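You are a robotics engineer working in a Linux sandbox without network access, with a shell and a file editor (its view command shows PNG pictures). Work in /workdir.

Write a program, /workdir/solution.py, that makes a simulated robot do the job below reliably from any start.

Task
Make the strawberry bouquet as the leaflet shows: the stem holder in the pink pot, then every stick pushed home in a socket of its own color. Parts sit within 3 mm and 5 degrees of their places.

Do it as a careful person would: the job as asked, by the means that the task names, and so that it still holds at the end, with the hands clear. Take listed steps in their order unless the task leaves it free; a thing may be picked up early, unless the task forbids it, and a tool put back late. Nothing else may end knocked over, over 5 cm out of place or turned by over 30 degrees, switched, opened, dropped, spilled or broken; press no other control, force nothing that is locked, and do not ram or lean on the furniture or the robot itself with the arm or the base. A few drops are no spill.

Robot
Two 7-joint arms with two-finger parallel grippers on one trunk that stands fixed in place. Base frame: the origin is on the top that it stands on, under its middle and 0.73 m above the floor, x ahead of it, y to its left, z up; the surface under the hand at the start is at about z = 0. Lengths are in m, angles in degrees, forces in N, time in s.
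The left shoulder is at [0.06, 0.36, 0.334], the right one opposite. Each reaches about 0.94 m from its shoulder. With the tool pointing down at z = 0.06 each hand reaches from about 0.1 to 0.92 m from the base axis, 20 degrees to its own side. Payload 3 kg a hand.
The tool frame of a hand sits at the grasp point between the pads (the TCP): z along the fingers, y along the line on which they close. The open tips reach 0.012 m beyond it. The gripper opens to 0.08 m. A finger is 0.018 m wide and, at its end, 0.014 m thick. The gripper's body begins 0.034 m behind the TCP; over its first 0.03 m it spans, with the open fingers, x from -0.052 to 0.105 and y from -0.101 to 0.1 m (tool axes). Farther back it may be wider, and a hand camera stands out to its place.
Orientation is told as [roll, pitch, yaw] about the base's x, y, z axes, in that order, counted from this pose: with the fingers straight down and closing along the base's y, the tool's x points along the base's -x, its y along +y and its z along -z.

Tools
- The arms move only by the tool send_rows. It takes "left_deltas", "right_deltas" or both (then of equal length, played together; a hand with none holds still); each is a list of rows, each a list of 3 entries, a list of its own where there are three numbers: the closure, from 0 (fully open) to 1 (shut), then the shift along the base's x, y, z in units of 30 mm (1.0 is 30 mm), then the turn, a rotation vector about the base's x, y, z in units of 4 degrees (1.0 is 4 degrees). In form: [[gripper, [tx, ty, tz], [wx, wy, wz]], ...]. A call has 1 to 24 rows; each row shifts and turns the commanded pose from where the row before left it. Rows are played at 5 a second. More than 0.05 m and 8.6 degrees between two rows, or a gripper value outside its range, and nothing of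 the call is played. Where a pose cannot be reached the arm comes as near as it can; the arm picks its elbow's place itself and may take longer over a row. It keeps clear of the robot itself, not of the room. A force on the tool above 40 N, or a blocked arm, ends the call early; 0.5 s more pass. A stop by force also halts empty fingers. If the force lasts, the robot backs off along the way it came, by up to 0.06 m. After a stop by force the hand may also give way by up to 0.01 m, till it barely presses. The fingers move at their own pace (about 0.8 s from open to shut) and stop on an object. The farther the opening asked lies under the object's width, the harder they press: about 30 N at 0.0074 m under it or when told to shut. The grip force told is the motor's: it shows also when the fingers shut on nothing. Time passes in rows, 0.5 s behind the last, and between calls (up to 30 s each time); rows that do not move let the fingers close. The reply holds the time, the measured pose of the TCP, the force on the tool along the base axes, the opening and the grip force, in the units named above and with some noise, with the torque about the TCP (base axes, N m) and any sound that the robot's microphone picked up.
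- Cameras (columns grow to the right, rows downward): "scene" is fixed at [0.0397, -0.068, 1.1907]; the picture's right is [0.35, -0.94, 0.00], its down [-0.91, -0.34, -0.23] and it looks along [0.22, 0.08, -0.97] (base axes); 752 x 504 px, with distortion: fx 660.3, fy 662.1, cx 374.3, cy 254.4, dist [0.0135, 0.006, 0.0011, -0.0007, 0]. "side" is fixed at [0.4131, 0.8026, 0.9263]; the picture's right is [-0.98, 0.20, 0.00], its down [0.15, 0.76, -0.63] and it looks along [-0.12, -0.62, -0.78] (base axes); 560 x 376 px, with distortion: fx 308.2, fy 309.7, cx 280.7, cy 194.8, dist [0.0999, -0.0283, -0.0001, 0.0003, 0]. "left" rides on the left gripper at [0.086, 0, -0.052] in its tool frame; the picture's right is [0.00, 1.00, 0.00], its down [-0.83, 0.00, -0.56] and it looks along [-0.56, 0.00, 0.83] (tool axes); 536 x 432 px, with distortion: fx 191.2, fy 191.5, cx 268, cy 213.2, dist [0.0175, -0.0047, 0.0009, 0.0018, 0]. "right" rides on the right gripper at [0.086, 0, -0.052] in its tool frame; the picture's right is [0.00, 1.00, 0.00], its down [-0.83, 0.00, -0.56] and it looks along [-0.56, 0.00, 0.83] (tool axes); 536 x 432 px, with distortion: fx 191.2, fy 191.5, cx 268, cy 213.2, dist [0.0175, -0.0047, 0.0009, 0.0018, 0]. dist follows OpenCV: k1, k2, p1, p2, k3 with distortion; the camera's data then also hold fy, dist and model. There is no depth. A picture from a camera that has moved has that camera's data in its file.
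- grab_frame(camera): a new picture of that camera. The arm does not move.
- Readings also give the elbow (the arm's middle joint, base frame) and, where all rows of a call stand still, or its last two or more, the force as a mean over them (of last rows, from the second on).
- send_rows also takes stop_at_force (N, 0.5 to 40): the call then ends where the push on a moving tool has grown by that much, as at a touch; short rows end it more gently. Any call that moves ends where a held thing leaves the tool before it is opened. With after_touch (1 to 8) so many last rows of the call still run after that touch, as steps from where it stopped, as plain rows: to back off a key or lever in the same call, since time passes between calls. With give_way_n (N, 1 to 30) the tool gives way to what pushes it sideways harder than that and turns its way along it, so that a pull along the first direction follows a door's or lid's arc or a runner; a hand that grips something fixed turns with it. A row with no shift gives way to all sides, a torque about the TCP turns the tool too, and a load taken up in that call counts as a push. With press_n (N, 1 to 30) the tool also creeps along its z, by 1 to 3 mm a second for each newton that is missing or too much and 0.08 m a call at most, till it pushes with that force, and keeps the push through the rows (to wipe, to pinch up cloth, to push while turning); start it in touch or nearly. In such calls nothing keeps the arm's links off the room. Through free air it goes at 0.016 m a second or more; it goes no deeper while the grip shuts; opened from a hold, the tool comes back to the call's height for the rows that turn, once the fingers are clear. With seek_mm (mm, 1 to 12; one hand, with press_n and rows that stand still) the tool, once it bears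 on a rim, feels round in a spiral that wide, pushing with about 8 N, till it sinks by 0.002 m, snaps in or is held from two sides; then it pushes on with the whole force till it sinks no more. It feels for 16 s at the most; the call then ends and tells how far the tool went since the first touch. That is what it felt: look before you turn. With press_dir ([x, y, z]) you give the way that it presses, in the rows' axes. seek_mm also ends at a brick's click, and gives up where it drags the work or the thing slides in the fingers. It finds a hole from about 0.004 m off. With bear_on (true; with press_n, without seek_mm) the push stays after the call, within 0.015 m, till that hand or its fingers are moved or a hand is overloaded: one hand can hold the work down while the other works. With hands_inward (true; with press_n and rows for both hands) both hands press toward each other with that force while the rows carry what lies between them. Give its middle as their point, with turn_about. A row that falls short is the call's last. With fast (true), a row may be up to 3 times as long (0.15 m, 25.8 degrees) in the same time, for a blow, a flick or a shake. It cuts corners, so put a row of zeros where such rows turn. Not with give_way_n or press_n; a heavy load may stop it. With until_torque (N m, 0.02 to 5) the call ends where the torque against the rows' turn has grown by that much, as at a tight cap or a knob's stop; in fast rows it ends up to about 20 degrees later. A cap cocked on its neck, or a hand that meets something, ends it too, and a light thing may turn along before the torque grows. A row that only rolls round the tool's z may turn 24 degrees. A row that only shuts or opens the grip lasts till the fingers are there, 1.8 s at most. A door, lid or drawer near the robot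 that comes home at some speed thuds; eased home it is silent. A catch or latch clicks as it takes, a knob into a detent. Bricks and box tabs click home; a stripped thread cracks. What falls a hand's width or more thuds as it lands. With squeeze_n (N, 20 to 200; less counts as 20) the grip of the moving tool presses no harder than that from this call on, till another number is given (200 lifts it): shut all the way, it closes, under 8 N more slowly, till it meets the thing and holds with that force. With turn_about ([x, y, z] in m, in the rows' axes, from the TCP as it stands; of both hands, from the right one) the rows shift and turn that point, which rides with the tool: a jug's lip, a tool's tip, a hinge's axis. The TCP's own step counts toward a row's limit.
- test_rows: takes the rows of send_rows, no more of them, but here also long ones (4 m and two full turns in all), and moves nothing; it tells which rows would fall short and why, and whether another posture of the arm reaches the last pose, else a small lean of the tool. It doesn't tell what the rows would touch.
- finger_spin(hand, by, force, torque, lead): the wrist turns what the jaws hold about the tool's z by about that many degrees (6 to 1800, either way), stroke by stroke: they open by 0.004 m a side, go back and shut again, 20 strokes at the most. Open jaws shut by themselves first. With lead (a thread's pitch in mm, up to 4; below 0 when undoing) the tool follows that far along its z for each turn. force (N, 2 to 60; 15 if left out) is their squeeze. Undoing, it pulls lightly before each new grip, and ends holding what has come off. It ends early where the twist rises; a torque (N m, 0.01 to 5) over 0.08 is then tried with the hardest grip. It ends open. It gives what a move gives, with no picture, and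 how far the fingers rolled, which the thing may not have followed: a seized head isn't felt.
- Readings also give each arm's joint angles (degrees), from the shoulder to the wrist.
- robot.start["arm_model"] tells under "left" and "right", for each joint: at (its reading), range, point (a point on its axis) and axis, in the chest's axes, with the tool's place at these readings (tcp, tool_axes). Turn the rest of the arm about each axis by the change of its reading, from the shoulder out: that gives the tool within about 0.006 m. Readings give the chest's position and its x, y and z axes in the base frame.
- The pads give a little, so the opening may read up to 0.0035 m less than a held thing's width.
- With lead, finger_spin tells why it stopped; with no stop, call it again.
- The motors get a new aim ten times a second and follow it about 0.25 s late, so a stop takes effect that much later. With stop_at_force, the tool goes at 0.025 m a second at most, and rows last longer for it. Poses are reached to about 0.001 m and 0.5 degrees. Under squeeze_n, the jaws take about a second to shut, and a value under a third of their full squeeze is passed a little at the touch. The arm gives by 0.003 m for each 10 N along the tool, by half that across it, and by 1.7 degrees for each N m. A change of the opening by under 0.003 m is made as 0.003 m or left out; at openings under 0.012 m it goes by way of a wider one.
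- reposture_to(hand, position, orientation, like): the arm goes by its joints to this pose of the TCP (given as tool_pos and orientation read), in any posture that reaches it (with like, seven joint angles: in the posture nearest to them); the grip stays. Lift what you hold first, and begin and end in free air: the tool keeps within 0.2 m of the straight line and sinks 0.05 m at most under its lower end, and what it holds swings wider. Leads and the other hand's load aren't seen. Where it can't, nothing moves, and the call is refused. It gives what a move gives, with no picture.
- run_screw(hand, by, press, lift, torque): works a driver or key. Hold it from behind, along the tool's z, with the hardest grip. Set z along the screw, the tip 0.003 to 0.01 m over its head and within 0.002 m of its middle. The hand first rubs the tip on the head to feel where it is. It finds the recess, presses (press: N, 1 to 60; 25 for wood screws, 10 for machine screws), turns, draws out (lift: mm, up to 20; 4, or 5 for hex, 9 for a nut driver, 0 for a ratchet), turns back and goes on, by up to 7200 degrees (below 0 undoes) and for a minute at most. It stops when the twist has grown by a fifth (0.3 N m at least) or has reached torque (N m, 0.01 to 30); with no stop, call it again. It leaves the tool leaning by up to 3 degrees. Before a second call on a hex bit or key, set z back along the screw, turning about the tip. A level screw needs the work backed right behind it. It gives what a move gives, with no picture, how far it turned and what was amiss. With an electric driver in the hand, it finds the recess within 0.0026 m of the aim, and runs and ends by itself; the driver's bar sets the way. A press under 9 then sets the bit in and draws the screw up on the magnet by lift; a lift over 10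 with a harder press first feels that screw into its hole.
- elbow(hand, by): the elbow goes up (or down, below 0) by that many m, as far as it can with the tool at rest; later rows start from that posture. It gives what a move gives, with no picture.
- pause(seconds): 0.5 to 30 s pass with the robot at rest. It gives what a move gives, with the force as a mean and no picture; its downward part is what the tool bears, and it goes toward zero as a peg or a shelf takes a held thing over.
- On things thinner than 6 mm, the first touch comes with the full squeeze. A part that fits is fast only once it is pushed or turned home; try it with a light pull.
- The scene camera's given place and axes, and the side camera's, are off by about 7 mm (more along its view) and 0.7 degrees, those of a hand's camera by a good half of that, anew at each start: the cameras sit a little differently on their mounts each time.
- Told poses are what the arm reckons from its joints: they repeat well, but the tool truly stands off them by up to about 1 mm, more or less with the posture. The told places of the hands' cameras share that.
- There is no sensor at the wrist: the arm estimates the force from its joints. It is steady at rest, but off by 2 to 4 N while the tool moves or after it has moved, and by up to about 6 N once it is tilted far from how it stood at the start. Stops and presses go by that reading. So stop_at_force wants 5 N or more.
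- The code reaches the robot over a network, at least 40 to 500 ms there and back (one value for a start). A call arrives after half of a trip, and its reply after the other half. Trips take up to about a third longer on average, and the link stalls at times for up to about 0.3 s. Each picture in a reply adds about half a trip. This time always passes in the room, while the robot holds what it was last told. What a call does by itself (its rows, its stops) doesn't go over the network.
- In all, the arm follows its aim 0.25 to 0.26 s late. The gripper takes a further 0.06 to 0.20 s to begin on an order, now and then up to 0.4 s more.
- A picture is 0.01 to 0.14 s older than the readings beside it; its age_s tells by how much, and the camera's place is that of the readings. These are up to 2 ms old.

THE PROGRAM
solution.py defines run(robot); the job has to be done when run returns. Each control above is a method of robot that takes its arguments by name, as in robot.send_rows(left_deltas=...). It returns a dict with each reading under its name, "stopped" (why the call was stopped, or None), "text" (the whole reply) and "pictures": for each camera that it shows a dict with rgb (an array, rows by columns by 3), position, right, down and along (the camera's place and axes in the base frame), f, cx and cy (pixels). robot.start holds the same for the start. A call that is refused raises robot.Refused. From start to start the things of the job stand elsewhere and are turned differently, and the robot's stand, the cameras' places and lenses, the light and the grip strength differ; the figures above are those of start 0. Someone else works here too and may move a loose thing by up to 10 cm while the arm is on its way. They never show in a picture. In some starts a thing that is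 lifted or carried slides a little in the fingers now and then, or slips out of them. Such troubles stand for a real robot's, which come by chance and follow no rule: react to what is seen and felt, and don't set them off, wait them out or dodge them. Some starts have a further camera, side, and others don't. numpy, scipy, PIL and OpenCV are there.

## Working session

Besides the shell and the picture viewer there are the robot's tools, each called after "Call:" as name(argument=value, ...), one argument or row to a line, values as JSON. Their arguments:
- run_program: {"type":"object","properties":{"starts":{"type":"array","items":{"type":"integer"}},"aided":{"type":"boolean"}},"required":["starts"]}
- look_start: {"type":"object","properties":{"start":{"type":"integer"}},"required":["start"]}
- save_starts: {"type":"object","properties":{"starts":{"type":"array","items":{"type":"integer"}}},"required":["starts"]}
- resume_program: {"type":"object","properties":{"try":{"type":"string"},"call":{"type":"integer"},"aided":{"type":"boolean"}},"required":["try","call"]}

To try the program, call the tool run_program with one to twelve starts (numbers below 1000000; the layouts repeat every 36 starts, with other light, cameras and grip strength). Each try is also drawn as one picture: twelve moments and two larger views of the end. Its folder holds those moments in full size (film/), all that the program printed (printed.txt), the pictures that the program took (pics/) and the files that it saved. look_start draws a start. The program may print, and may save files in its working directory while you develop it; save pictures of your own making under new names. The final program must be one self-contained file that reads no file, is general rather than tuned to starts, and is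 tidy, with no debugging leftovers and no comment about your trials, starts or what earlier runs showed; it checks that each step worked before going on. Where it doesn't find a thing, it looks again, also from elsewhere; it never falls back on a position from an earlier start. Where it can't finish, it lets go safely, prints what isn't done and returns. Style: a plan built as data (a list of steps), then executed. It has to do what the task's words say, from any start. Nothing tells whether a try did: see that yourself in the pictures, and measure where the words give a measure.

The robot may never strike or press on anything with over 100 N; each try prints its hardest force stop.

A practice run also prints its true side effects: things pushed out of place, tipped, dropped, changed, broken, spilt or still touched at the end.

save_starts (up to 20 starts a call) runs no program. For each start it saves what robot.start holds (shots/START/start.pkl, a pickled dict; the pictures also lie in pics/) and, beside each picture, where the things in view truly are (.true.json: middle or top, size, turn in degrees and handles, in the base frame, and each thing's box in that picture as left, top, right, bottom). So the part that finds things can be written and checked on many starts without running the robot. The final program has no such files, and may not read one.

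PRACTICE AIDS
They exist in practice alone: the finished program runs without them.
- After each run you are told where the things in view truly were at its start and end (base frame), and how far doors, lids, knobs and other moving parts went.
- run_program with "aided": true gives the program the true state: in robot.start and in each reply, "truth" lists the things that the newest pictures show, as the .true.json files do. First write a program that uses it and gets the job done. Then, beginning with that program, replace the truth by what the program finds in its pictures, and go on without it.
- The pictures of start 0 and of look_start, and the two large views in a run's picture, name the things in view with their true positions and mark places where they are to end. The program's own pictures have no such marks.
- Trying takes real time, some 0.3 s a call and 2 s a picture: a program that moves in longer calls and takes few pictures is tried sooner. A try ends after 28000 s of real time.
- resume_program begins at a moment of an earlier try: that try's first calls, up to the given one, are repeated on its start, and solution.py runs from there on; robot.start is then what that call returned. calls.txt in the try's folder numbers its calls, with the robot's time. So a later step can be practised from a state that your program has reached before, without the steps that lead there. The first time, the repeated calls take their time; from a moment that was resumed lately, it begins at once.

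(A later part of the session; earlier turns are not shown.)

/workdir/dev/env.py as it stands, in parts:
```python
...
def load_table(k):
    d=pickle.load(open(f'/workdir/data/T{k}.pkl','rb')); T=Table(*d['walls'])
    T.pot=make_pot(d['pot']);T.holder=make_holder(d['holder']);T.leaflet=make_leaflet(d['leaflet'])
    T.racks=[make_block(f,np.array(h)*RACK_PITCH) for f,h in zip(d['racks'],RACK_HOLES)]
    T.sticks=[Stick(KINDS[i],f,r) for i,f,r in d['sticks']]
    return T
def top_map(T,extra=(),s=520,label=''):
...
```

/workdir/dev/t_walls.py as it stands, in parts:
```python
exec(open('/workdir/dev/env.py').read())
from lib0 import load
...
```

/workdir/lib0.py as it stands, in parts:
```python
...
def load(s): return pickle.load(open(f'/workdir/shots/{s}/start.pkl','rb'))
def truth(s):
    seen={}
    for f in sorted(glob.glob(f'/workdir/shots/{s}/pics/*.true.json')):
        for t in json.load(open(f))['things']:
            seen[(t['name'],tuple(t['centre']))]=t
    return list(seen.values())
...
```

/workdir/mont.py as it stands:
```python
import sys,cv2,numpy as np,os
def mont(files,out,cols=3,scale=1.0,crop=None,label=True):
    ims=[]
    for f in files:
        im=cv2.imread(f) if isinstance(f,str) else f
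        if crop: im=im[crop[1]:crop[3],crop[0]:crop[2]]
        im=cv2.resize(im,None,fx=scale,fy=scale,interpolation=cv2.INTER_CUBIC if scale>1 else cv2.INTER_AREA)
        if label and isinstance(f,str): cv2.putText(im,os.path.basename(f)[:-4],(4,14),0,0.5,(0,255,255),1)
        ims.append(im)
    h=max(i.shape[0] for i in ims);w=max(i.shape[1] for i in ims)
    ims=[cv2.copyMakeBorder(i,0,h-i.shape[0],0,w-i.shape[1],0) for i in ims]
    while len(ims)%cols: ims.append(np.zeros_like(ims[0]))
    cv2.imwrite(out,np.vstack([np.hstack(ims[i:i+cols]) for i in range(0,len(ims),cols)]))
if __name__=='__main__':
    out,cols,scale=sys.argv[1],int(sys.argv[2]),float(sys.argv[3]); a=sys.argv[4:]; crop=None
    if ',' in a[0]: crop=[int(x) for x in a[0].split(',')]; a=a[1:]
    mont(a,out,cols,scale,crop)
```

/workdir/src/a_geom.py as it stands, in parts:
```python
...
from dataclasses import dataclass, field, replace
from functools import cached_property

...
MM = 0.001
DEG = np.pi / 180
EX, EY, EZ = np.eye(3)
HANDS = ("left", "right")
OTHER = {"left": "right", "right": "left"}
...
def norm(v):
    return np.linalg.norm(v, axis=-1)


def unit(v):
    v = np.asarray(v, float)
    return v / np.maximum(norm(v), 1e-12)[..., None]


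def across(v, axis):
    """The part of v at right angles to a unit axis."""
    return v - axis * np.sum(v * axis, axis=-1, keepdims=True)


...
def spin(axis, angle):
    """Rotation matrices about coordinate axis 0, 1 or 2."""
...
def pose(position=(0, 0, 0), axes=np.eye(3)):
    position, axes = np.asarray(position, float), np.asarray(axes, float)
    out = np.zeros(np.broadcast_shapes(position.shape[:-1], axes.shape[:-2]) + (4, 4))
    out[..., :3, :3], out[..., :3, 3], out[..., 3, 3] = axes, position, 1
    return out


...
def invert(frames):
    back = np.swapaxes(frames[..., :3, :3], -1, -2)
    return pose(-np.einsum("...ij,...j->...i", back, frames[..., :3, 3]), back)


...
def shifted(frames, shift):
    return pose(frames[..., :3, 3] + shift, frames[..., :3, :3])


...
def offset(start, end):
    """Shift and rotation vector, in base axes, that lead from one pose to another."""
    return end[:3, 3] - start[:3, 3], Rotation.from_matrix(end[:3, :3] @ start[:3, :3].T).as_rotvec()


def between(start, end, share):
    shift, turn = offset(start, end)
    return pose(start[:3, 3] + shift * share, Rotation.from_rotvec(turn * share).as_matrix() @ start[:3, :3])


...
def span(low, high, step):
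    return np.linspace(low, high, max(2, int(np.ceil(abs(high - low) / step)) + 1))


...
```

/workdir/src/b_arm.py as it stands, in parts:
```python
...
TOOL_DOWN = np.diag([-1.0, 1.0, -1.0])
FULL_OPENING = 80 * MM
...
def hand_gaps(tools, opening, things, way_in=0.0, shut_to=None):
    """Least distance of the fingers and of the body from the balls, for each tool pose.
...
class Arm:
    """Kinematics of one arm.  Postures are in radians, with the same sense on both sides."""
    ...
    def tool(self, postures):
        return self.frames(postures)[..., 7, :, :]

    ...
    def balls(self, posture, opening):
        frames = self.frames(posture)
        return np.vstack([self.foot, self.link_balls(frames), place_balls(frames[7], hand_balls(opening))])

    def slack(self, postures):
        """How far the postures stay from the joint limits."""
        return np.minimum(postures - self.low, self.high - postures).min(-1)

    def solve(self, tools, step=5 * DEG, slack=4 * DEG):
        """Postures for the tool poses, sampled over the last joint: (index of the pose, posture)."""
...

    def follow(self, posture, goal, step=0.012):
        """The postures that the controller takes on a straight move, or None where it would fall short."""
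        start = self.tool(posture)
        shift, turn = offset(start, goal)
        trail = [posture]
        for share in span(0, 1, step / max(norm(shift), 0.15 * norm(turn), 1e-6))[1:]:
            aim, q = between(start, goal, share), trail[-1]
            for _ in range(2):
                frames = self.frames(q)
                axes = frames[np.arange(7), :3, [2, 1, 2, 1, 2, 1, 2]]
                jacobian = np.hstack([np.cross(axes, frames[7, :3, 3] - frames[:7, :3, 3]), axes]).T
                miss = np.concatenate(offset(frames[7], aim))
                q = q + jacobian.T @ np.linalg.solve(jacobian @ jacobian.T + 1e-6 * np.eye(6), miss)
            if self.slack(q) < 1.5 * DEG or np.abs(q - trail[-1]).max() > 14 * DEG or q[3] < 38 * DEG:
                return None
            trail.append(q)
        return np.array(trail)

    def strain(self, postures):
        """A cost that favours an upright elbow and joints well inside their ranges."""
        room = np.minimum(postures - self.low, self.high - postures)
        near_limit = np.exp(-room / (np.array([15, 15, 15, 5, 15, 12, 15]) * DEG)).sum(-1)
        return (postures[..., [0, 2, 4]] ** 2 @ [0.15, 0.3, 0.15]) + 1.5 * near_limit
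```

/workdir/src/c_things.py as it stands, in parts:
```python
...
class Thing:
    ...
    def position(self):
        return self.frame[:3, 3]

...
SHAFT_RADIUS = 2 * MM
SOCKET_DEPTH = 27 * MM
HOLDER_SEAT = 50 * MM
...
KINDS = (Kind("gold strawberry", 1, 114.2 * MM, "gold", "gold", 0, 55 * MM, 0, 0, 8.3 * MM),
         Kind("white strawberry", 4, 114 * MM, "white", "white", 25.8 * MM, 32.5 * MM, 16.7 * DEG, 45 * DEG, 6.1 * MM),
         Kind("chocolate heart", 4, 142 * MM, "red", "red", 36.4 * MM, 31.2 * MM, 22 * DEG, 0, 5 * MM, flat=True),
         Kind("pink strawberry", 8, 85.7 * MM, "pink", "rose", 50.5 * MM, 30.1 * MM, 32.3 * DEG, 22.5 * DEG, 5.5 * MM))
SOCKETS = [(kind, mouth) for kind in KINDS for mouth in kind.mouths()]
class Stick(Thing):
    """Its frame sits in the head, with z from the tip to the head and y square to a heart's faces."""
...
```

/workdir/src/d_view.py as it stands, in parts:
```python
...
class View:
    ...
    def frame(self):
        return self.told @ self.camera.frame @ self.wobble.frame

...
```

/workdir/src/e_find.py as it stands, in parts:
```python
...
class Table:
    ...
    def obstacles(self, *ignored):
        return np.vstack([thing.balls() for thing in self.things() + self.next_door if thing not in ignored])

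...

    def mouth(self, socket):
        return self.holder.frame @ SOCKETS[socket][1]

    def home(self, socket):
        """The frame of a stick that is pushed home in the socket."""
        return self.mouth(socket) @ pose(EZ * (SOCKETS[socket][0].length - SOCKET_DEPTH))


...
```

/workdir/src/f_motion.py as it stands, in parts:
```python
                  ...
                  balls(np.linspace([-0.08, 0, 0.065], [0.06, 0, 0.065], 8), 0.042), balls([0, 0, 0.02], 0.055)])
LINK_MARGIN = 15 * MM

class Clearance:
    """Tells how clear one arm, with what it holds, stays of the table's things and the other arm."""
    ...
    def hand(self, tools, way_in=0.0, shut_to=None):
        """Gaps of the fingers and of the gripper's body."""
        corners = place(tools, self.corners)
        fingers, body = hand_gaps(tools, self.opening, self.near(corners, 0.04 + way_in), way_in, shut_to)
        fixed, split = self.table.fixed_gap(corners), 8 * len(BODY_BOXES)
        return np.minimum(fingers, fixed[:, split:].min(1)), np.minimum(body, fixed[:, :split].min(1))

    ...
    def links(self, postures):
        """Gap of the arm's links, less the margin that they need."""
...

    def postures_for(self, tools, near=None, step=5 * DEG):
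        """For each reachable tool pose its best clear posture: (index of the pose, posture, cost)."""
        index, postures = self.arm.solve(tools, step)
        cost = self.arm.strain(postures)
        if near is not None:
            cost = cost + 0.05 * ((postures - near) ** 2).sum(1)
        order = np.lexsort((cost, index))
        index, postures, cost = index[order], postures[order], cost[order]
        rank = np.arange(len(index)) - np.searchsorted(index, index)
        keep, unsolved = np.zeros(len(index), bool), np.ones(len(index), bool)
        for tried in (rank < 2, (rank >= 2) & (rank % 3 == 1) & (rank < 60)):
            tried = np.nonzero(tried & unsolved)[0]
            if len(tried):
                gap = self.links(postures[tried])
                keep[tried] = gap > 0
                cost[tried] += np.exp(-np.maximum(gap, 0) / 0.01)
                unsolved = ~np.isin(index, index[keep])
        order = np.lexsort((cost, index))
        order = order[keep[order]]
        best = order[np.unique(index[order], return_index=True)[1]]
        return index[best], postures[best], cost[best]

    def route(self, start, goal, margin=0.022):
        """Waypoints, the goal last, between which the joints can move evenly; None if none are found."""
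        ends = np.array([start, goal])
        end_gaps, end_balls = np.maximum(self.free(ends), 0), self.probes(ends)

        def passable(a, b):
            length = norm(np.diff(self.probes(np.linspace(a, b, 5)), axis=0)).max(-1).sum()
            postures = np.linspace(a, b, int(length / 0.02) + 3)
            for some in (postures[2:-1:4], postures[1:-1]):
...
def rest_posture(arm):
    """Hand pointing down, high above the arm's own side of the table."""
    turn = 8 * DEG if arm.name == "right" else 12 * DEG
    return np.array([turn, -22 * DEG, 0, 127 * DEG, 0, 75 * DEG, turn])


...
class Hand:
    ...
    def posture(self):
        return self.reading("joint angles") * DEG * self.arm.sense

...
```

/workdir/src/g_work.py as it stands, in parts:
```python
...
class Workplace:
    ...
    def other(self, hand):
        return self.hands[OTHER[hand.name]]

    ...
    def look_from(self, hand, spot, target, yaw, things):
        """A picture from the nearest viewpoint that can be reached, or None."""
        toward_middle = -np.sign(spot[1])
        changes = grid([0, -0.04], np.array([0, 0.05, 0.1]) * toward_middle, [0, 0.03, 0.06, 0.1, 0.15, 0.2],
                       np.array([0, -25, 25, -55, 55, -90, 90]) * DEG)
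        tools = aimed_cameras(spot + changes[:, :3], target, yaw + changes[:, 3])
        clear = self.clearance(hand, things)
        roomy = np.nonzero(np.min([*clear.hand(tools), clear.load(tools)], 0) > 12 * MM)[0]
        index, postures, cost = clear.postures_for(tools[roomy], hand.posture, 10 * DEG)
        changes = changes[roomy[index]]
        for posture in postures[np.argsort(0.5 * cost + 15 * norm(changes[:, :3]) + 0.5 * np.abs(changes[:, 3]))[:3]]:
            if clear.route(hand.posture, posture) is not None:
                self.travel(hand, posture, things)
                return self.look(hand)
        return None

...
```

View /workdir/v/a.png

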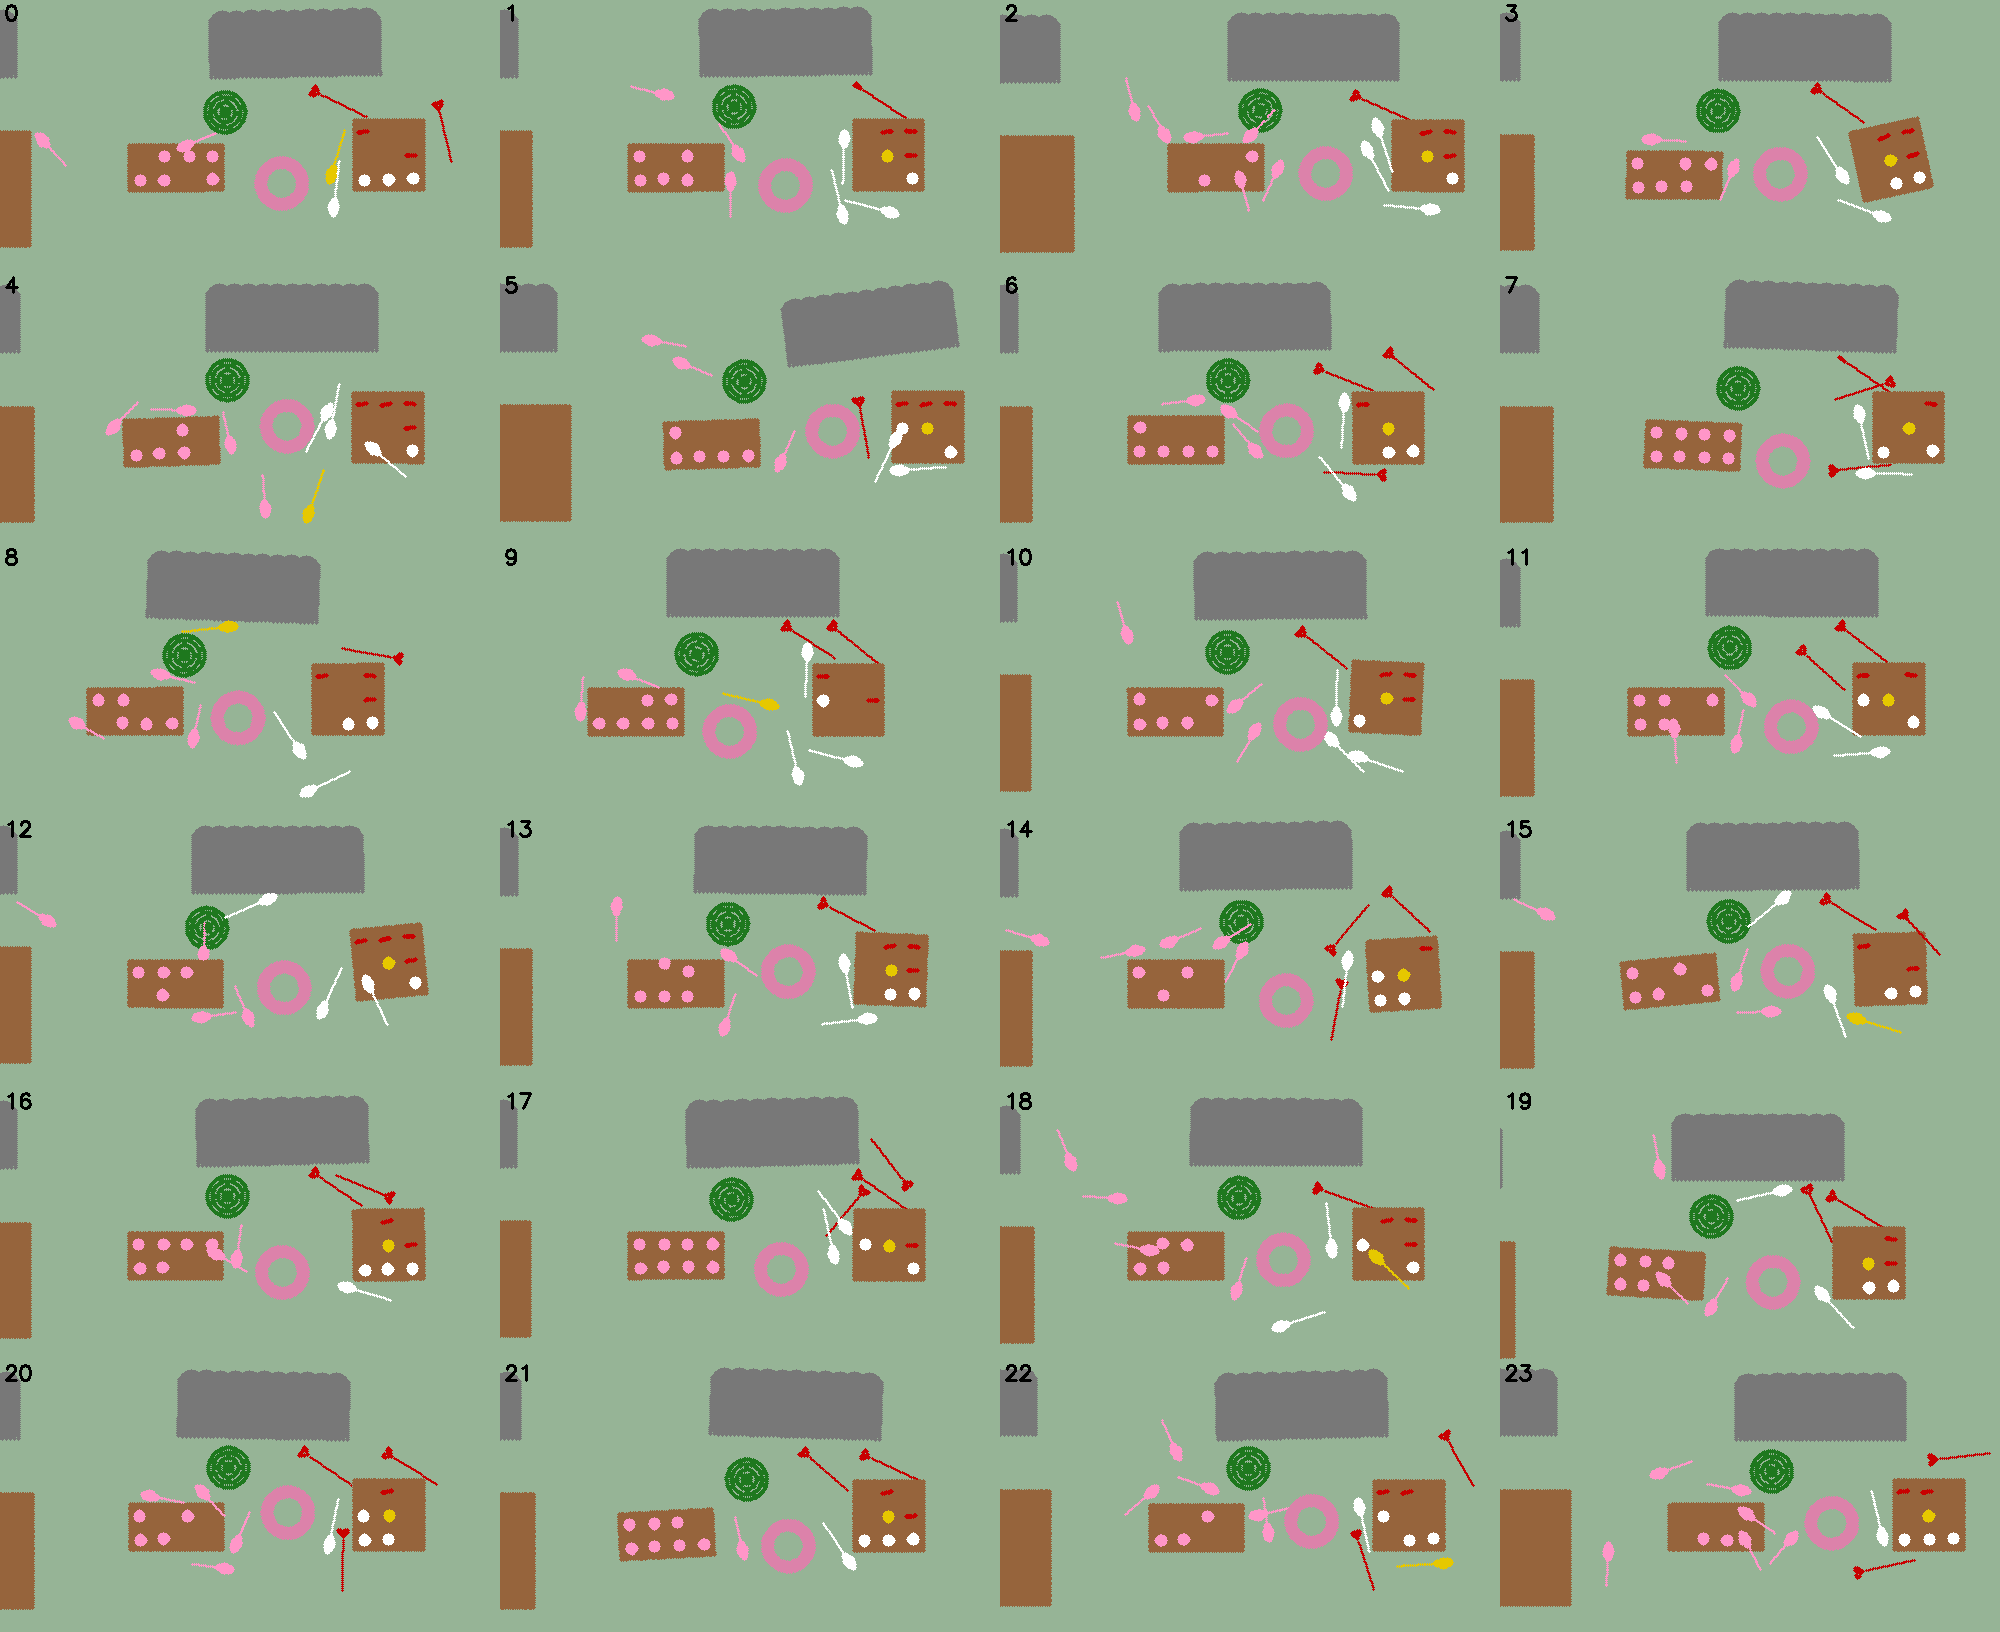

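```bash
cd /workdir
cat > src/h_plan.py <<'EOF'
# ---------------------------------------------------------------------------- ways to do things

RUN_UP = 70 * MM  # straight part before a grasp and after letting go
STAGING = 55 * MM  # height of a stick's tip over its socket where the straight part begins
LIFT = 0.11
ROLLS = np.arange(24) * 15 * DEG
PLANTING_ANGLES = (-30, -20, -10, 0, 10, 20, 30, 40)
HAND_OVER_COST = 3.0


@dataclass(eq=False)
class Grasp:
    """A tool pose in a thing's frame.  angle (degrees) turns a stick's tip from the fingers toward the camera."""
    tool: np.ndarray
    width: float
    opening: float
    cost: float
    on_head: bool = False
    angle: int = 0


@dataclass(eq=False)
class Way:
    """A tool pose that a hand can get to on a straight line from a posture."""
    hand: Hand
    tool: np.ndarray
    posture: np.ndarray
    cost: float
    choice: int


def grasp_pose(height, angle, roll, short):
    return pose(EZ * height, spin(2, roll) @ spin(1, -angle * DEG) @ TOOL_DOWN) @ pose(-EZ * short)


def plays(width, wide):
    """Openings for a width, with what they cost."""
    return (width + 2 * wide, 0), (width + 10 * MM, 0.6)


@cache
def head_grasps(kind):
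    return [Grasp(grasp_pose(0, angle, roll, 4 * MM), kind.thickness, opening, cost, True, angle)
            for angle in range(-100, 101, 10) for roll in ROLLS[::12 if kind.flat else 1]
            for opening, cost in plays(kind.thickness, 8 * MM)]


@cache
def shaft_grasps(kind):
    def cost_of(below, angle, short):
        return (((below - 55 * MM) / 0.035) ** 2 + ((abs(angle) - 90) / 35) ** 2 + 0.4 * (angle < 0) + 100 * short)

    return [Grasp(grasp_pose(-below, side * angle, roll, short), 2 * SHAFT_RADIUS, opening,
                  cost + cost_of(below, side * angle, short), False, side * angle)
            for below in np.arange(34 * MM, kind.length - 10 * MM, 8 * MM) for side in (1, -1)
            for angle in (50, 65, 78, 90, 102, 115, 130) for roll in ROLLS for short in (1 * MM, 7 * MM)
            for opening, cost in plays(2 * SHAFT_RADIUS, 9 * MM)]


HOLDER_GRASPS = [Grasp(grasp_pose(47 * MM, 0, roll, 0), 16 * MM, 32 * MM, 0) for roll in ROLLS]


def backed(tools, distance=RUN_UP):
    return tools @ pose(-EZ * distance)


def tightness(fingers, body):
    """A cost for small gaps of the fingers and of the gripper's body; infinite where they are too small."""
    return np.where((fingers > 1.2 * MM) & (body > 2.5 * MM), 3 * np.exp(-fingers / (3 * MM)) + 3 * np.exp(-body / (6 * MM)),
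                    np.inf)


class Planner:
    """Looks for ways on the model of the table, with the idle arm at rest."""

    def __init__(self, table, hands):
        self.table, self.hands = table, hands

    def clearance(self, hand, things, opening, held=None):
        idle = self.hands[OTHER[hand.name]].arm
        return Clearance(hand.arm, self.table, things, opening, idle.balls(rest_posture(idle), 0.05), held)

    @staticmethod
    def best_way(hand, clear, tools, costs, moves, accept=lambda choice: True):
        """The cheapest of the tool poses from which the arm can make moves(choice).

        These are lists of poses; the first list leads, backwards, to where the approach begins.
        """
        order = np.argsort(costs)[:np.isfinite(costs).sum()]
        best = None
        for batch in np.array_split(order, len(order) // 40 + 1)[:12]:
            if len(batch) == 0 or best and costs[batch[0]] + 0.3 > best.cost:
                break
            index, postures, strain = clear.postures_for(tools[batch], step=10 * DEG)
            totals = costs[batch[index]] + 0.6 * strain
            for i in np.argsort(totals)[:12]:
                choice = batch[index[i]]
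                if best and totals[i] > best.cost:
                    break
                trails = [hand.arm.follow(postures[i], *move, step=0.02) for move in moves(choice)] if accept(choice) else [None]
                if all(trail is not None for trail in trails) and clear.links(np.vstack(trails)).min() > -3 * MM:
                    best = Way(hand, tools[choice], trails[0][-1], totals[i], choice)
        return best

    def exits(self, thing, others):
        """Ways to take the thing out of its place without moving others: lists of shifts."""
        if isinstance(thing, Stick) and thing.standing:
            return [[thing.axis * LIFT]]
        ahead = unit(across(thing.axis, EZ))
        side = np.cross(EZ, ahead)
        paths = [[EZ * LIFT]] + [[(way + EZ * rise) * length, way * length + EZ * LIFT]
                                 for length in (0.02, 0.045, 0.08) for rise in (1, 0.15)
                                 for way in (ahead, side, -side, -ahead) if isinstance(thing, Stick)]
        own, free = thing.balls(), []
        near = [some[norm(some[:, :3] - thing.position) < 0.25] for some in (other.balls() for other in others)]
        trees = [(cKDTree(some[:, :3]), some[:, 3]) for some in near if len(some)]

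        def gaps(shifts):
            points = (own[:, :3] + shifts[:, None]).reshape(-1, 3)
            found = [tree.query(points, distance_upper_bound=0.06) + (np.append(radii, 0),) for tree, radii in trees]
            return np.array([((distance - radii[index]).reshape(len(shifts), -1) - own[:, 3]).min()
                             for distance, index, radii in found])

        allowed = np.minimum(gaps(np.zeros((1, 3))), MM) - 1.5 * MM
        for path in paths:
            corners = [np.zeros(3)] + path
            shifts = np.vstack([np.linspace(a, b, int(norm(b - a) / (2 * MM)) + 2) for a, b in zip(corners, path)])
            if (gaps(shifts) > allowed).all():
                free.append(path)
                if len(free) == 4:
                    break
        return free

    def pick(self, thing, grasps, extra, others=None):
        """The best (way, grasp, exit) to pick the thing up, or None.  extra(hand, grasp) is the cost of going on."""
        others = [other for other in (others or self.table.things()) + self.table.next_door if other is not thing]
        exits, things = self.exits(thing, others), np.vstack([other.balls() for other in others])
        if not exits:
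            return None
        tools = thing.frame @ np.array([grasp.tool for grasp in grasps])
        costs = np.array([grasp.cost for grasp in grasps]) + 0.7 * (1 + tools[:, 2, 2])
        costs[tools[:, 2, 2] > -0.2] = np.inf
        sizes = np.array([(grasp.opening, grasp.width) for grasp in grasps])
        any_hand = self.hands["left"]
        for opening, width in np.unique(sizes, axis=0):
            some = np.nonzero((sizes == (opening, width)).all(1) & np.isfinite(costs))[0]
            some_costs = tightness(*hand_gaps(tools[some], opening, thing.balls(), RUN_UP))
            costs[some[np.isinf(some_costs)]] = np.inf
            some = some[np.isfinite(some_costs)]
            if len(some):
                costs[some] += tightness(*self.clearance(any_hand, things, opening).hand(tools[some], RUN_UP, width))

        @cache
        def exit_for(choice):
            clear = self.clearance(any_hand, things, grasps[choice].width)
            for path in exits:
                shifts = np.vstack([np.linspace(a, b, 9)[1:] for a, b in zip([np.zeros(3)] + path, path)])
                if np.isfinite(tightness(*clear.hand(shifted(tools[choice], shifts)))).all():
                    return path
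            return None

        def moves(choice):
            return [backed(tools[choice])], [shifted(tools[choice], shift) for shift in exit_for(choice)]

        ways = [self.best_way(hand, self.clearance(hand, things, FULL_OPENING), tools,
                              costs + [extra(hand, grasp) for grasp in grasps], moves,
                              lambda choice: exit_for(choice) is not None) for hand in self.hands.values()]
        way = min(filter(None, ways), key=lambda way: way.cost, default=None)
        return way and (way, grasps[way.choice], exit_for(way.choice))

    def plant(self, hand, stick, sockets=None):
        """The best (way, socket) to push the held stick home, or None."""
        table, kind = self.table, stick.kind
        sockets = table.free_sockets(kind) if sockets is None else sockets
        rolls = pose(axes=spin(2, ROLLS[::12 if kind.flat else 1]))
        homes = np.concatenate([table.home(socket) @ rolls for socket in sockets])
        tools = homes @ invert(stick.frame)
        rise = homes[:, :3, 2] * (SOCKET_DEPTH + STAGING)
        clear = self.clearance(hand, table.obstacles(), kind.thickness + 10 * MM)
        costs = tightness(*clear.hand(tools, RUN_UP))
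        for share in (0.25, 0.5, 1):
            costs += 0.2 * tightness(*clear.hand(shifted(tools, rise * share)))
        way = self.best_way(hand, clear, tools, costs,
                            lambda choice: ([shifted(tools[choice], rise[choice])], [backed(tools[choice])]))
        return way and (way, sockets[way.choice // len(rolls)])


EOF
python3 - <<'EOF'
s=open('/workdir/src/a_geom.py').read()
s=s.replace("from functools import cached_property","from functools import cache, cached_property")
open('/workdir/src/a_geom.py','w').write(s)
s=open('/workdir/src/b_arm.py').read()
old=s[s.index("    def follow("):s.index("    def strain(")]
new='''    def follow(self, posture, *goals, step=0.012):
        """The postures that the controller takes on straight moves, or None where it would fall short."""
        aims, trail = [self.tool(posture)], [posture]
        for goal in goals:
            start = aims[-1]
            shift, turn = offset(start, goal)
            aims += [between(start, goal, share) for share in span(0, 1, step / max(norm(shift), 0.15 * norm(turn), 1e-6))[1:]]
        for aim in aims[1:]:
            q = trail[-1]
            for _ in range(2):
                frames = self.frames(q)
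                axes = frames[np.arange(7), :3, [2, 1, 2, 1, 2, 1, 2]]
                jacobian = np.hstack([np.cross(axes, frames[7, :3, 3] - frames[:7, :3, 3]), axes]).T
                miss = np.concatenate(offset(frames[7], aim))
                q = q + jacobian.T @ np.linalg.solve(jacobian @ jacobian.T + 1e-6 * np.eye(6), miss)
            if self.slack(q) < 1.5 * DEG or np.abs(q - trail[-1]).max() > 14 * DEG or q[3] < 38 * DEG:
                return None
            trail.append(q)
        return np.array(trail)

'''
s=s.replace(old,new)
open('/workdir/src/b_arm.py','w').write(s)
s=open('/workdir/src/e_find.py').read()
s=s.replace('''    def mouth(self, socket):''','''    def free_sockets(self, kind):
        taken = [stick.socket for stick in self.sticks]
        return [socket for socket, (wanted, _) in enumerate(SOCKETS) if wanted is kind and socket not in taken]

    def mouth(self, socket):''')
open('/workdir/src/e_find.py','w').write(s)
EOF
cat >> dev/env.py <<'EOF'
from lib0 import load
class FH:
    def __init__(s,name,st): s.name=name; s.arm=Arm(name,st); s.posture=rest_posture(s.arm); s.held=None; s.opening=.08
def fake_hands(k):
    st=load(k); return {h:FH(h,st) for h in HANDS}
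EOF
cat > dev/t_plant.py <<'EOF'
exec(open('/workdir/dev/env.py').read())
# insertion feasibility against the full bouquet (kinds up to own), racks empty
for k in map(int,sys.argv[2:]):
  for yaw in eval(sys.argv[1]):
    T=load_table(k); H=fake_hands(k); P=Planner(T,H); t=time.time()
    T.holder.frame=pose(T.pot.position+EZ*HOLDER_SEAT,spin(2,yaw*DEG)); out=[]
    for so,(kind,_) in enumerate(SOCKETS):
        T.sticks=[Stick(kk,T.home(j),socket=j) for j,(kk,_) in enumerate(SOCKETS) if j!=so and KINDS.index(kk)<=KINDS.index(kind)]
        r=[]
        for h in H.values():
            c=[]
            for a in PLANTING_ANGLES:
                w=P.plant(h,Stick(kind,invert(grasp_pose(0,a,0,4*MM))),[so])
                if w: c.append((w[0].cost,a))
            r.append('%.1f@%d'%min(c) if c else '--')
        out.append('/'.join(r))
    print(k,yaw,T.pot.position[:2],'%.0fs'%(time.time()-t),'\n   ',*out[:9],'\n   ',*out[9:])
EOF
python3 -c "
exec(open('/workdir/dev/env.py').read())
for h in fake_hands(0).values(): print(h.arm.tool(h.posture)[:3,3])"; OMP_NUM_THREADS=1 python3 dev/t_plant.py "[0,22]" 0 19
```

```text
[0.489 0.451 0.431]
[ 0.494 -0.299  0.431]
0 0 [ 0.261 -0.024] 3s 
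    0.1@-10/0.1@-30 0.2@-30/0.1@-30 0.5@10/0.2@-30 0.2@-10/0.7@20 0.1@-20/0.2@-30 0.1@-10/0.1@-20 0.2@-30/0.1@20 0.2@0/0.2@-10 0.1@30/0.2@-30 
    0.3@-30/0.3@-30 0.6@-30/0.4@-30 --/0.8@0 2.7@-10/1.2@0 --/1.6@-10 0.9@0/-- 0.4@-20/0.7@40 0.3@-30/0.3@-30
0 22 [ 0.261 -0.024] 3s 
    0.1@-30/0.1@-30 0.2@-20/0.1@-30 0.3@-10/0.2@-10 0.2@-30/0.9@20 0.1@-20/0.1@-30 0.1@-30/0.1@10 0.4@-30/0.1@20 0.3@20/0.3@-20 0.1@10/0.1@-20 
    0.4@-30/0.3@-30 1.3@30/0.4@-30 1.3@-10/0.7@-10 --/-- --/-- 0.6@-10/-- 0.4@-30/0.3@-30 0.4@-20/0.4@-20
19 0 [ 0.234 -0.003] 3s 
    0.1@-30/0.1@-30 0.2@-20/0.1@-20 0.6@10/0.2@-20 0.2@-10/0.7@10 0.1@-20/0.1@-20 0.1@-10/0.1@-10 0.2@-30/0.1@30 0.7@0/0.7@0 0.1@30/0.2@-30 
    0.3@-30/0.3@-30 0.7@40/0.4@-30 --/-- --/-- --/-- --/-- 0.4@-30/0.9@-20 0.3@-30/0.3@-30
19 22 [ 0.234 -0.003] 3s 
    0.1@-10/0.1@-10 0.2@-30/0.1@-20 0.4@-10/0.3@-10 0.2@-20/0.8@10 0.1@-20/0.1@-30 0.1@-30/0.1@0 0.6@40/0.1@20 0.6@10/0.4@-10 0.1@10/0.2@-20 
    0.4@-30/0.3@-30 1.6@30/0.5@-10 1.5@0/1.2@0 --/-- 1.0@0/1.5@0 0.5@-10/-- 0.3@-30/0.4@-30 0.4@-20/0.4@-20
```

```bash
cd /workdir && cat > /tmp/d.py <<'EOF'
exec(open('/workdir/dev/env.py').read())
k=19
T=load_table(k); H=fake_hands(k); P=Planner(T,H)
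for yaw in(0,22):
  T.holder.frame=pose(T.pot.position+EZ*HOLDER_SEAT,spin(2,yaw*DEG))
  for so in (11,12,13,14):
    kind=KINDS[3]
    T.sticks=[Stick(kk,T.home(j),socket=j) for j,(kk,_) in enumerate(SOCKETS) if j!=so]
    for h in H.values():
        G=[(a,r) for a in range(-40,61,10) for r in ROLLS]
        tools=T.home(so)@np.array([grasp_pose(0,a,r,4*MM) for a,r in G])
        c=P.clearance(h,T.obstacles(),.044)
        f,b=c.hand(tools,RUN_UP); ok=np.isfinite(tightness(f,b))
        i,q=h.arm.solve(tools[ok]); l=c.links(q) if len(q) else np.zeros(0)
        tilt=np.degrees(np.arccos(-tools[ok][:,2,2]))
        n2=0;n3=0
        for j in np.nonzero(l>0)[0][::3]:
            t=tools[ok][i[j]]
            tr=[h.arm.follow(q[j],g) for g in(backed(t),shifted(t,T.home(so)[:3,2]*.082))]
            if all(x is not None for x in tr):
                n2+=1; n3+=c.links(np.vstack(tr)).min()>-.003
        print(yaw,so,h.name,'hand ok',ok.sum(),'min tilt %.0f'%(tilt.min() if ok.any() else 0),'ik',len(set(i)),'links',len(set(i[l>0])),'best %.3f'%(l.max() if len(l) else -1),'follow',n2,n3)
EOF
python3 /tmp/d.py
```

```text
0 11 left hand ok 37 min tilt 32 ik 10 links 7 best 0.035 follow 2 2
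0 11 right hand ok 31 min tilt 32 ik 31 links 0 best -0.001 follow 0 0
0 12 left hand ok 1 min tilt 32 ik 1 links 1 best 0.023 follow 1 1
0 12 right hand ok 1 min tilt 32 ik 1 links 1 best 0.026 follow 1 0
0 13 left hand ok 3 min tilt 32 ik 3 links 1 best 0.024 follow 1 0
0 13 right hand ok 3 min tilt 32 ik 3 links 3 best 0.033 follow 5 5
0 14 left hand ok 29 min tilt 32 ik 29 links 2 best 0.009 follow 7 0
0 14 right hand ok 37 min tilt 32 ik 5 links 2 best 0.035 follow 2 2
22 11 left hand ok 37 min tilt 32 ik 26 links 24 best 0.035 follow 43 26
22 11 right hand ok 35 min tilt 32 ik 35 links 15 best 0.022 follow 16 6
22 12 left hand ok 2 min tilt 32 ik 2 links 0 best -0.016 follow 0 0
22 12 right hand ok 2 min tilt 32 ik 2 links 0 best -0.016 follow 0 0
22 13 left hand ok 35 min tilt 32 ik 35 links 8 best 0.022 follow 8 5
22 13 right hand ok 38 min tilt 32 ik 20 links 18 best 0.035 follow 36 16
22 14 left hand ok 33 min tilt 32 ik 33 links 27 best 0.035 follow 68 43
22 14 right hand ok 33 min tilt 32 ik 30 links 11 best 0.035 follow 35 12
```

View /workdir/start0/pics/000_side.png

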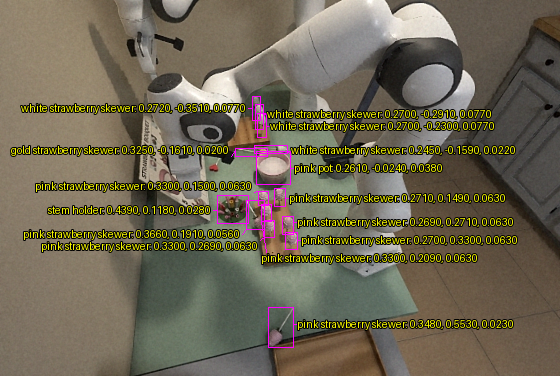

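```bash
cd /workdir && python3 - <<'EOF'
s=open('/workdir/src/f_motion.py').read()
old=s[s.index("    def postures_for("):s.index("    def route(")]
new='''    def postures_for(self, tools, near=None, step=8 * DEG, most=3):
        """Clear postures for the tool poses, a few for each: (index of the pose, posture, cost)."""
        index, postures = self.arm.solve(tools, step)
        cost = self.arm.strain(postures)
        if near is not None:
            cost = cost + 0.05 * ((postures - near) ** 2).sum(1)
        order = np.lexsort((cost, index))
        index, postures, cost = index[order], postures[order], cost[order]
        rank = np.arange(len(index)) - np.searchsorted(index, index)
        keep = np.zeros(len(index), bool)
        for ranks in ((0, 2, 4), range(6, 16, 2), range(16, 60, 2)):
            enough = np.bincount(index[keep], minlength=len(tools)) >= most
            tried = np.nonzero(np.isin(rank, ranks) & ~enough[index])[0]
            if len(tried):
                gap = self.links(postures[tried])
                keep[tried] = gap > 0
                cost[tried] += np.exp(-np.maximum(gap, 0) / 0.01)
        return index[keep], postures[keep], cost[keep]

'''
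s=s.replace(old,new).replace("LINK_MARGIN = 15 * MM","LINK_MARGIN = 12 * MM")
open('/workdir/src/f_motion.py','w').write(s)
s=open('/workdir/src/g_work.py').read()
s=s.replace("hand.posture, 10 * DEG)","hand.posture, 10 * DEG, 1)")
open('/workdir/src/g_work.py','w').write(s)
s=open('/workdir/src/h_plan.py').read()
s=s.replace("""RUN_UP = 70 * MM  # straight part before a grasp and after letting go
STAGING = 55 * MM""","""RUN_UP = 70 * MM  # straight part before a grasp
BACK_OFF = 42 * MM  # straight part after letting go
STAGING = 35 * MM""")
s=s.replace("clear.postures_for(tools[batch], step=10 * DEG)","clear.postures_for(tools[batch])").replace("np.argsort(totals)[:12]","np.argsort(totals)[:40]")
s=s.replace("costs = tightness(*clear.hand(tools, RUN_UP))","costs = tightness(*clear.hand(tools, BACK_OFF))").replace("rise[choice])], [backed(tools[choice])]","rise[choice])], [backed(tools[choice], BACK_OFF)]")
open('/workdir/src/h_plan.py','w').write(s)
EOF
sed -i "s/'\\\\n   ',\*out\[:9\],'\\\\n   ',\*out\[9:\]/*out[9:]/; s/    for so,(kind,_) in enumerate(SOCKETS):/    for so,(kind,_) in enumerate(SOCKETS):\n        if so<9: out.append(''); continue/" dev/t_plant.py; export OMP_NUM_THREADS=1; python3 dev/t_plant.py "[0,8,15,22,30,38]" 19 7 > /tmp/a.txt & python3 dev/t_plant.py "[0,8,15,22,30,38]" 20 23 > /tmp/b.txt; wait; cat /tmp/a.txt /tmp/b.txt; python3 -c "
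exec(open('/workdir/dev/env.py').read())
from lib0 import truth
print([tuple(t['centre'][:2]) for k in range(36) for t in truth(k) if t['name']=='pink pot'])"
```

```text
19 0 [ 0.234 -0.003] 1s 0.3@-30/0.3@-30 0.6@-30/0.4@-30 --/-- 2.8@0/2.0@0 2.0@0/2.7@0 --/-- 0.4@-30/0.6@-30 0.3@-30/0.3@-30
19 8 [ 0.234 -0.003] 1s 0.3@-30/0.3@-30 1.1@-30/0.4@-30 3.5@-10/-- 2.2@0/2.0@0 --/1.4@-10 0.9@0/2.0@0 0.4@-30/0.5@-30 0.3@-30/0.3@-30
19 15 [ 0.234 -0.003] 1s 0.4@40/0.3@-30 1.4@-20/0.4@-30 1.8@0/-- --/-- 1.2@-10/1.5@-10 0.6@-10/2.0@0 0.3@-30/0.5@-30 0.4@-20/0.4@-20
19 22 [ 0.234 -0.003] 1s 0.4@40/0.3@-30 1.4@-30/0.5@-10 1.7@0/1.0@0 --/-- 1.1@0/1.6@0 0.6@-10/1.9@0 0.3@-30/0.4@40 0.4@-20/0.4@-20
19 30 [ 0.234 -0.003] 1s 0.5@-20/0.3@-30 1.8@-30/0.7@-10 1.4@-10/1.2@0 --/-- --/1.9@0 0.5@-20/1.7@0 0.3@-30/0.3@40 0.4@-20/0.4@-20
19 38 [ 0.234 -0.003] 1s 0.7@40/0.4@-30 1.9@0/1.0@0 1.7@0/2.0@0 1.5@0/2.2@0 --/-- 0.4@-30/1.2@-10 0.3@-30/0.3@-30 0.4@-30/0.4@-30
7 0 [ 0.247 -0.027] 1s 0.3@-30/0.3@-30 0.8@-30/0.4@-30 2.5@0/0.9@0 2.2@0/1.5@0 1.3@0/1.5@-10 --/-- 0.4@-30/0.5@40 0.3@-30/0.3@-30
7 8 [ 0.247 -0.027] 1s 0.3@40/0.3@-30 0.9@-30/0.4@-30 2.1@-10/0.9@0 --/-- 1.2@0/1.5@-10 0.9@0/2.0@0 0.4@-30/0.4@-30 0.3@-30/0.3@-30
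7 15 [ 0.247 -0.027] 1s 0.3@40/0.3@-30 1.1@-10/0.4@-30 1.5@-10/0.9@0 --/-- 1.1@0/1.9@0 0.7@-10/2.0@0 0.4@-30/0.4@-30 0.3@-30/0.3@-30
7 22 [ 0.247 -0.027] 1s 0.4@-30/0.3@-30 1.3@-30/0.4@-30 1.4@-10/0.9@-10 --/-- --/2.1@0 0.6@-20/1.9@-20 0.4@-30/0.4@-30 0.3@-30/0.3@-30
7 30 [ 0.247 -0.027] 1s 0.5@-30/0.3@-30 1.5@-30/0.5@-10 1.2@-10/1.0@-10 1.4@0/2.0@0 --/2.2@0 0.5@-30/1.4@-20 0.3@-30/0.3@40 0.3@-30/0.3@-30
7 38 [ 0.247 -0.027] 1s 0.8@-30/0.3@-30 1.7@-10/0.6@-10 1.4@-10/2.4@-10 --/2.4@0 --/-- 0.4@-30/1.0@40 0.3@-30/0.3@40 0.3@-30/0.3@-30
20 0 [ 0.338 -0.04 ] 1s 0.5@-10/0.5@-10 0.4@-30/0.4@-30 1.5@0/0.4@-30 1.0@-30/0.6@-10 0.6@-20/1.4@-20 0.6@-10/1.6@-10 0.5@-20/0.5@-20 0.5@-10/0.5@-10
20 8 [ 0.338 -0.04 ] 2s 0.4@-20/0.4@-20 0.6@40/0.4@-30 1.8@-10/0.5@-20 0.8@-20/0.8@-20 0.8@-10/1.5@-10 0.5@-20/1.8@-10 0.8@-20/0.4@40 0.5@-10/0.5@-10
20 15 [ 0.338 -0.04 ] 2s 0.4@-20/0.4@-20 0.7@-30/0.4@-30 1.8@30/0.6@-10 1.1@-10/1.0@-30 0.9@0/1.7@0 0.5@-30/1.4@0 1.8@-10/0.3@-30 0.5@-10/0.5@-10
20 22 [ 0.338 -0.04 ] 2s 0.4@-30/0.3@-30 0.6@-30/0.4@-30 1.5@-20/0.5@-30 1.0@-20/1.0@-10 0.9@0/2.7@0 0.4@-30/0.9@-20 0.5@-10/0.3@-30 0.5@-10/0.5@-10
20 30 [ 0.338 -0.04 ] 1s 0.4@-30/0.3@-30 1.0@-30/0.4@-30 1.1@-30/0.5@-30 0.7@-20/1.5@-20 0.6@-10/-- 0.4@-30/0.9@-30 0.5@-20/0.4@-20 0.5@-10/0.5@-10
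20 38 [ 0.338 -0.04 ] 1s 0.4@40/0.4@-30 1.1@-20/0.4@-30 1.2@30/0.6@-20 0.6@-20/1.3@-20 0.6@-10/1.9@-10 0.5@-20/0.8@-30 0.5@-20/0.4@-20 0.5@-10/0.5@-10
23 0 [ 0.312 -0.15 ] 1s 0.4@-20/0.4@-20 0.6@-30/0.3@-30 1.2@0/0.4@-30 0.9@-10/0.9@-10 --/-- 1.8@0/2.5@-30 --/0.4@-30 --/0.4@-20
23 8 [ 0.312 -0.15 ] 1s 0.4@-20/0.4@-20 0.6@-30/0.3@-30 1.3@0/0.4@-30 0.8@-20/1.2@-20 --/-- 1.2@0/2.3@-20 --/0.3@-30 0.8@0/0.4@-20
23 15 [ 0.312 -0.15 ] 1s 0.4@-30/0.3@-30 0.7@-30/0.3@-30 1.1@-10/0.4@-30 0.7@-20/2.5@-20 --/-- 1.0@0/1.8@-10 --/0.3@-30 0.5@-20/0.4@-20
23 22 [ 0.312 -0.15 ] 1s 0.4@-30/0.3@-30 0.7@-30/0.3@-30 1.0@-30/0.5@-30 1.2@-10/1.9@-20 --/-- 0.9@0/1.2@30 --/0.3@-30 0.5@-10/0.4@-10
23 30 [ 0.312 -0.15 ] 1s 0.4@40/0.3@-30 0.9@-30/0.4@-30 0.9@-20/0.6@-30 1.2@-30/2.0@-20 --/-- --/1.0@-20 --/0.3@-30 0.5@-10/0.4@-10
23 38 [ 0.312 -0.15 ] 1s 0.5@-30/0.3@-30 1.2@-30/0.4@-30 0.9@-20/0.8@-10 --/2.6@-30 --/-- --/0.7@-30 --/0.4@-20 0.5@-20/0.4@-20
[(0.261, -0.024), (0.256, -0.033), (0.286, -0.135), (0.286, -0.021), (0.334, -0.039), (0.322, -0.152), (0.324, -0.036), (0.247, -0.028), (0.284, 0.084), (0.252, 0.106), (0.269, -0.072), (0.262, -0.047), (0.29, -0.031), (0.331, -0.04), (0.259, -0.035), (0.331, -0.04), (0.259, -0.027), (0.266, -0.022), (0.292, -0.028), (0.233, -0.001), (0.337, -0.038), (0.256, -0.04), (0.316, -0.097), (0.311, -0.148), (0.256, -0.011), (0.304, -0.123), (0.291, -0.042), (0.331, 0.06), (0.272, -0.133), (0.313, -0.056), (0.335, -0.062), (0.331, 0.06), (0.334, -0.033), (0.249, -0.032), (0.266, -0.053), (0.274, -0.013)]
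```

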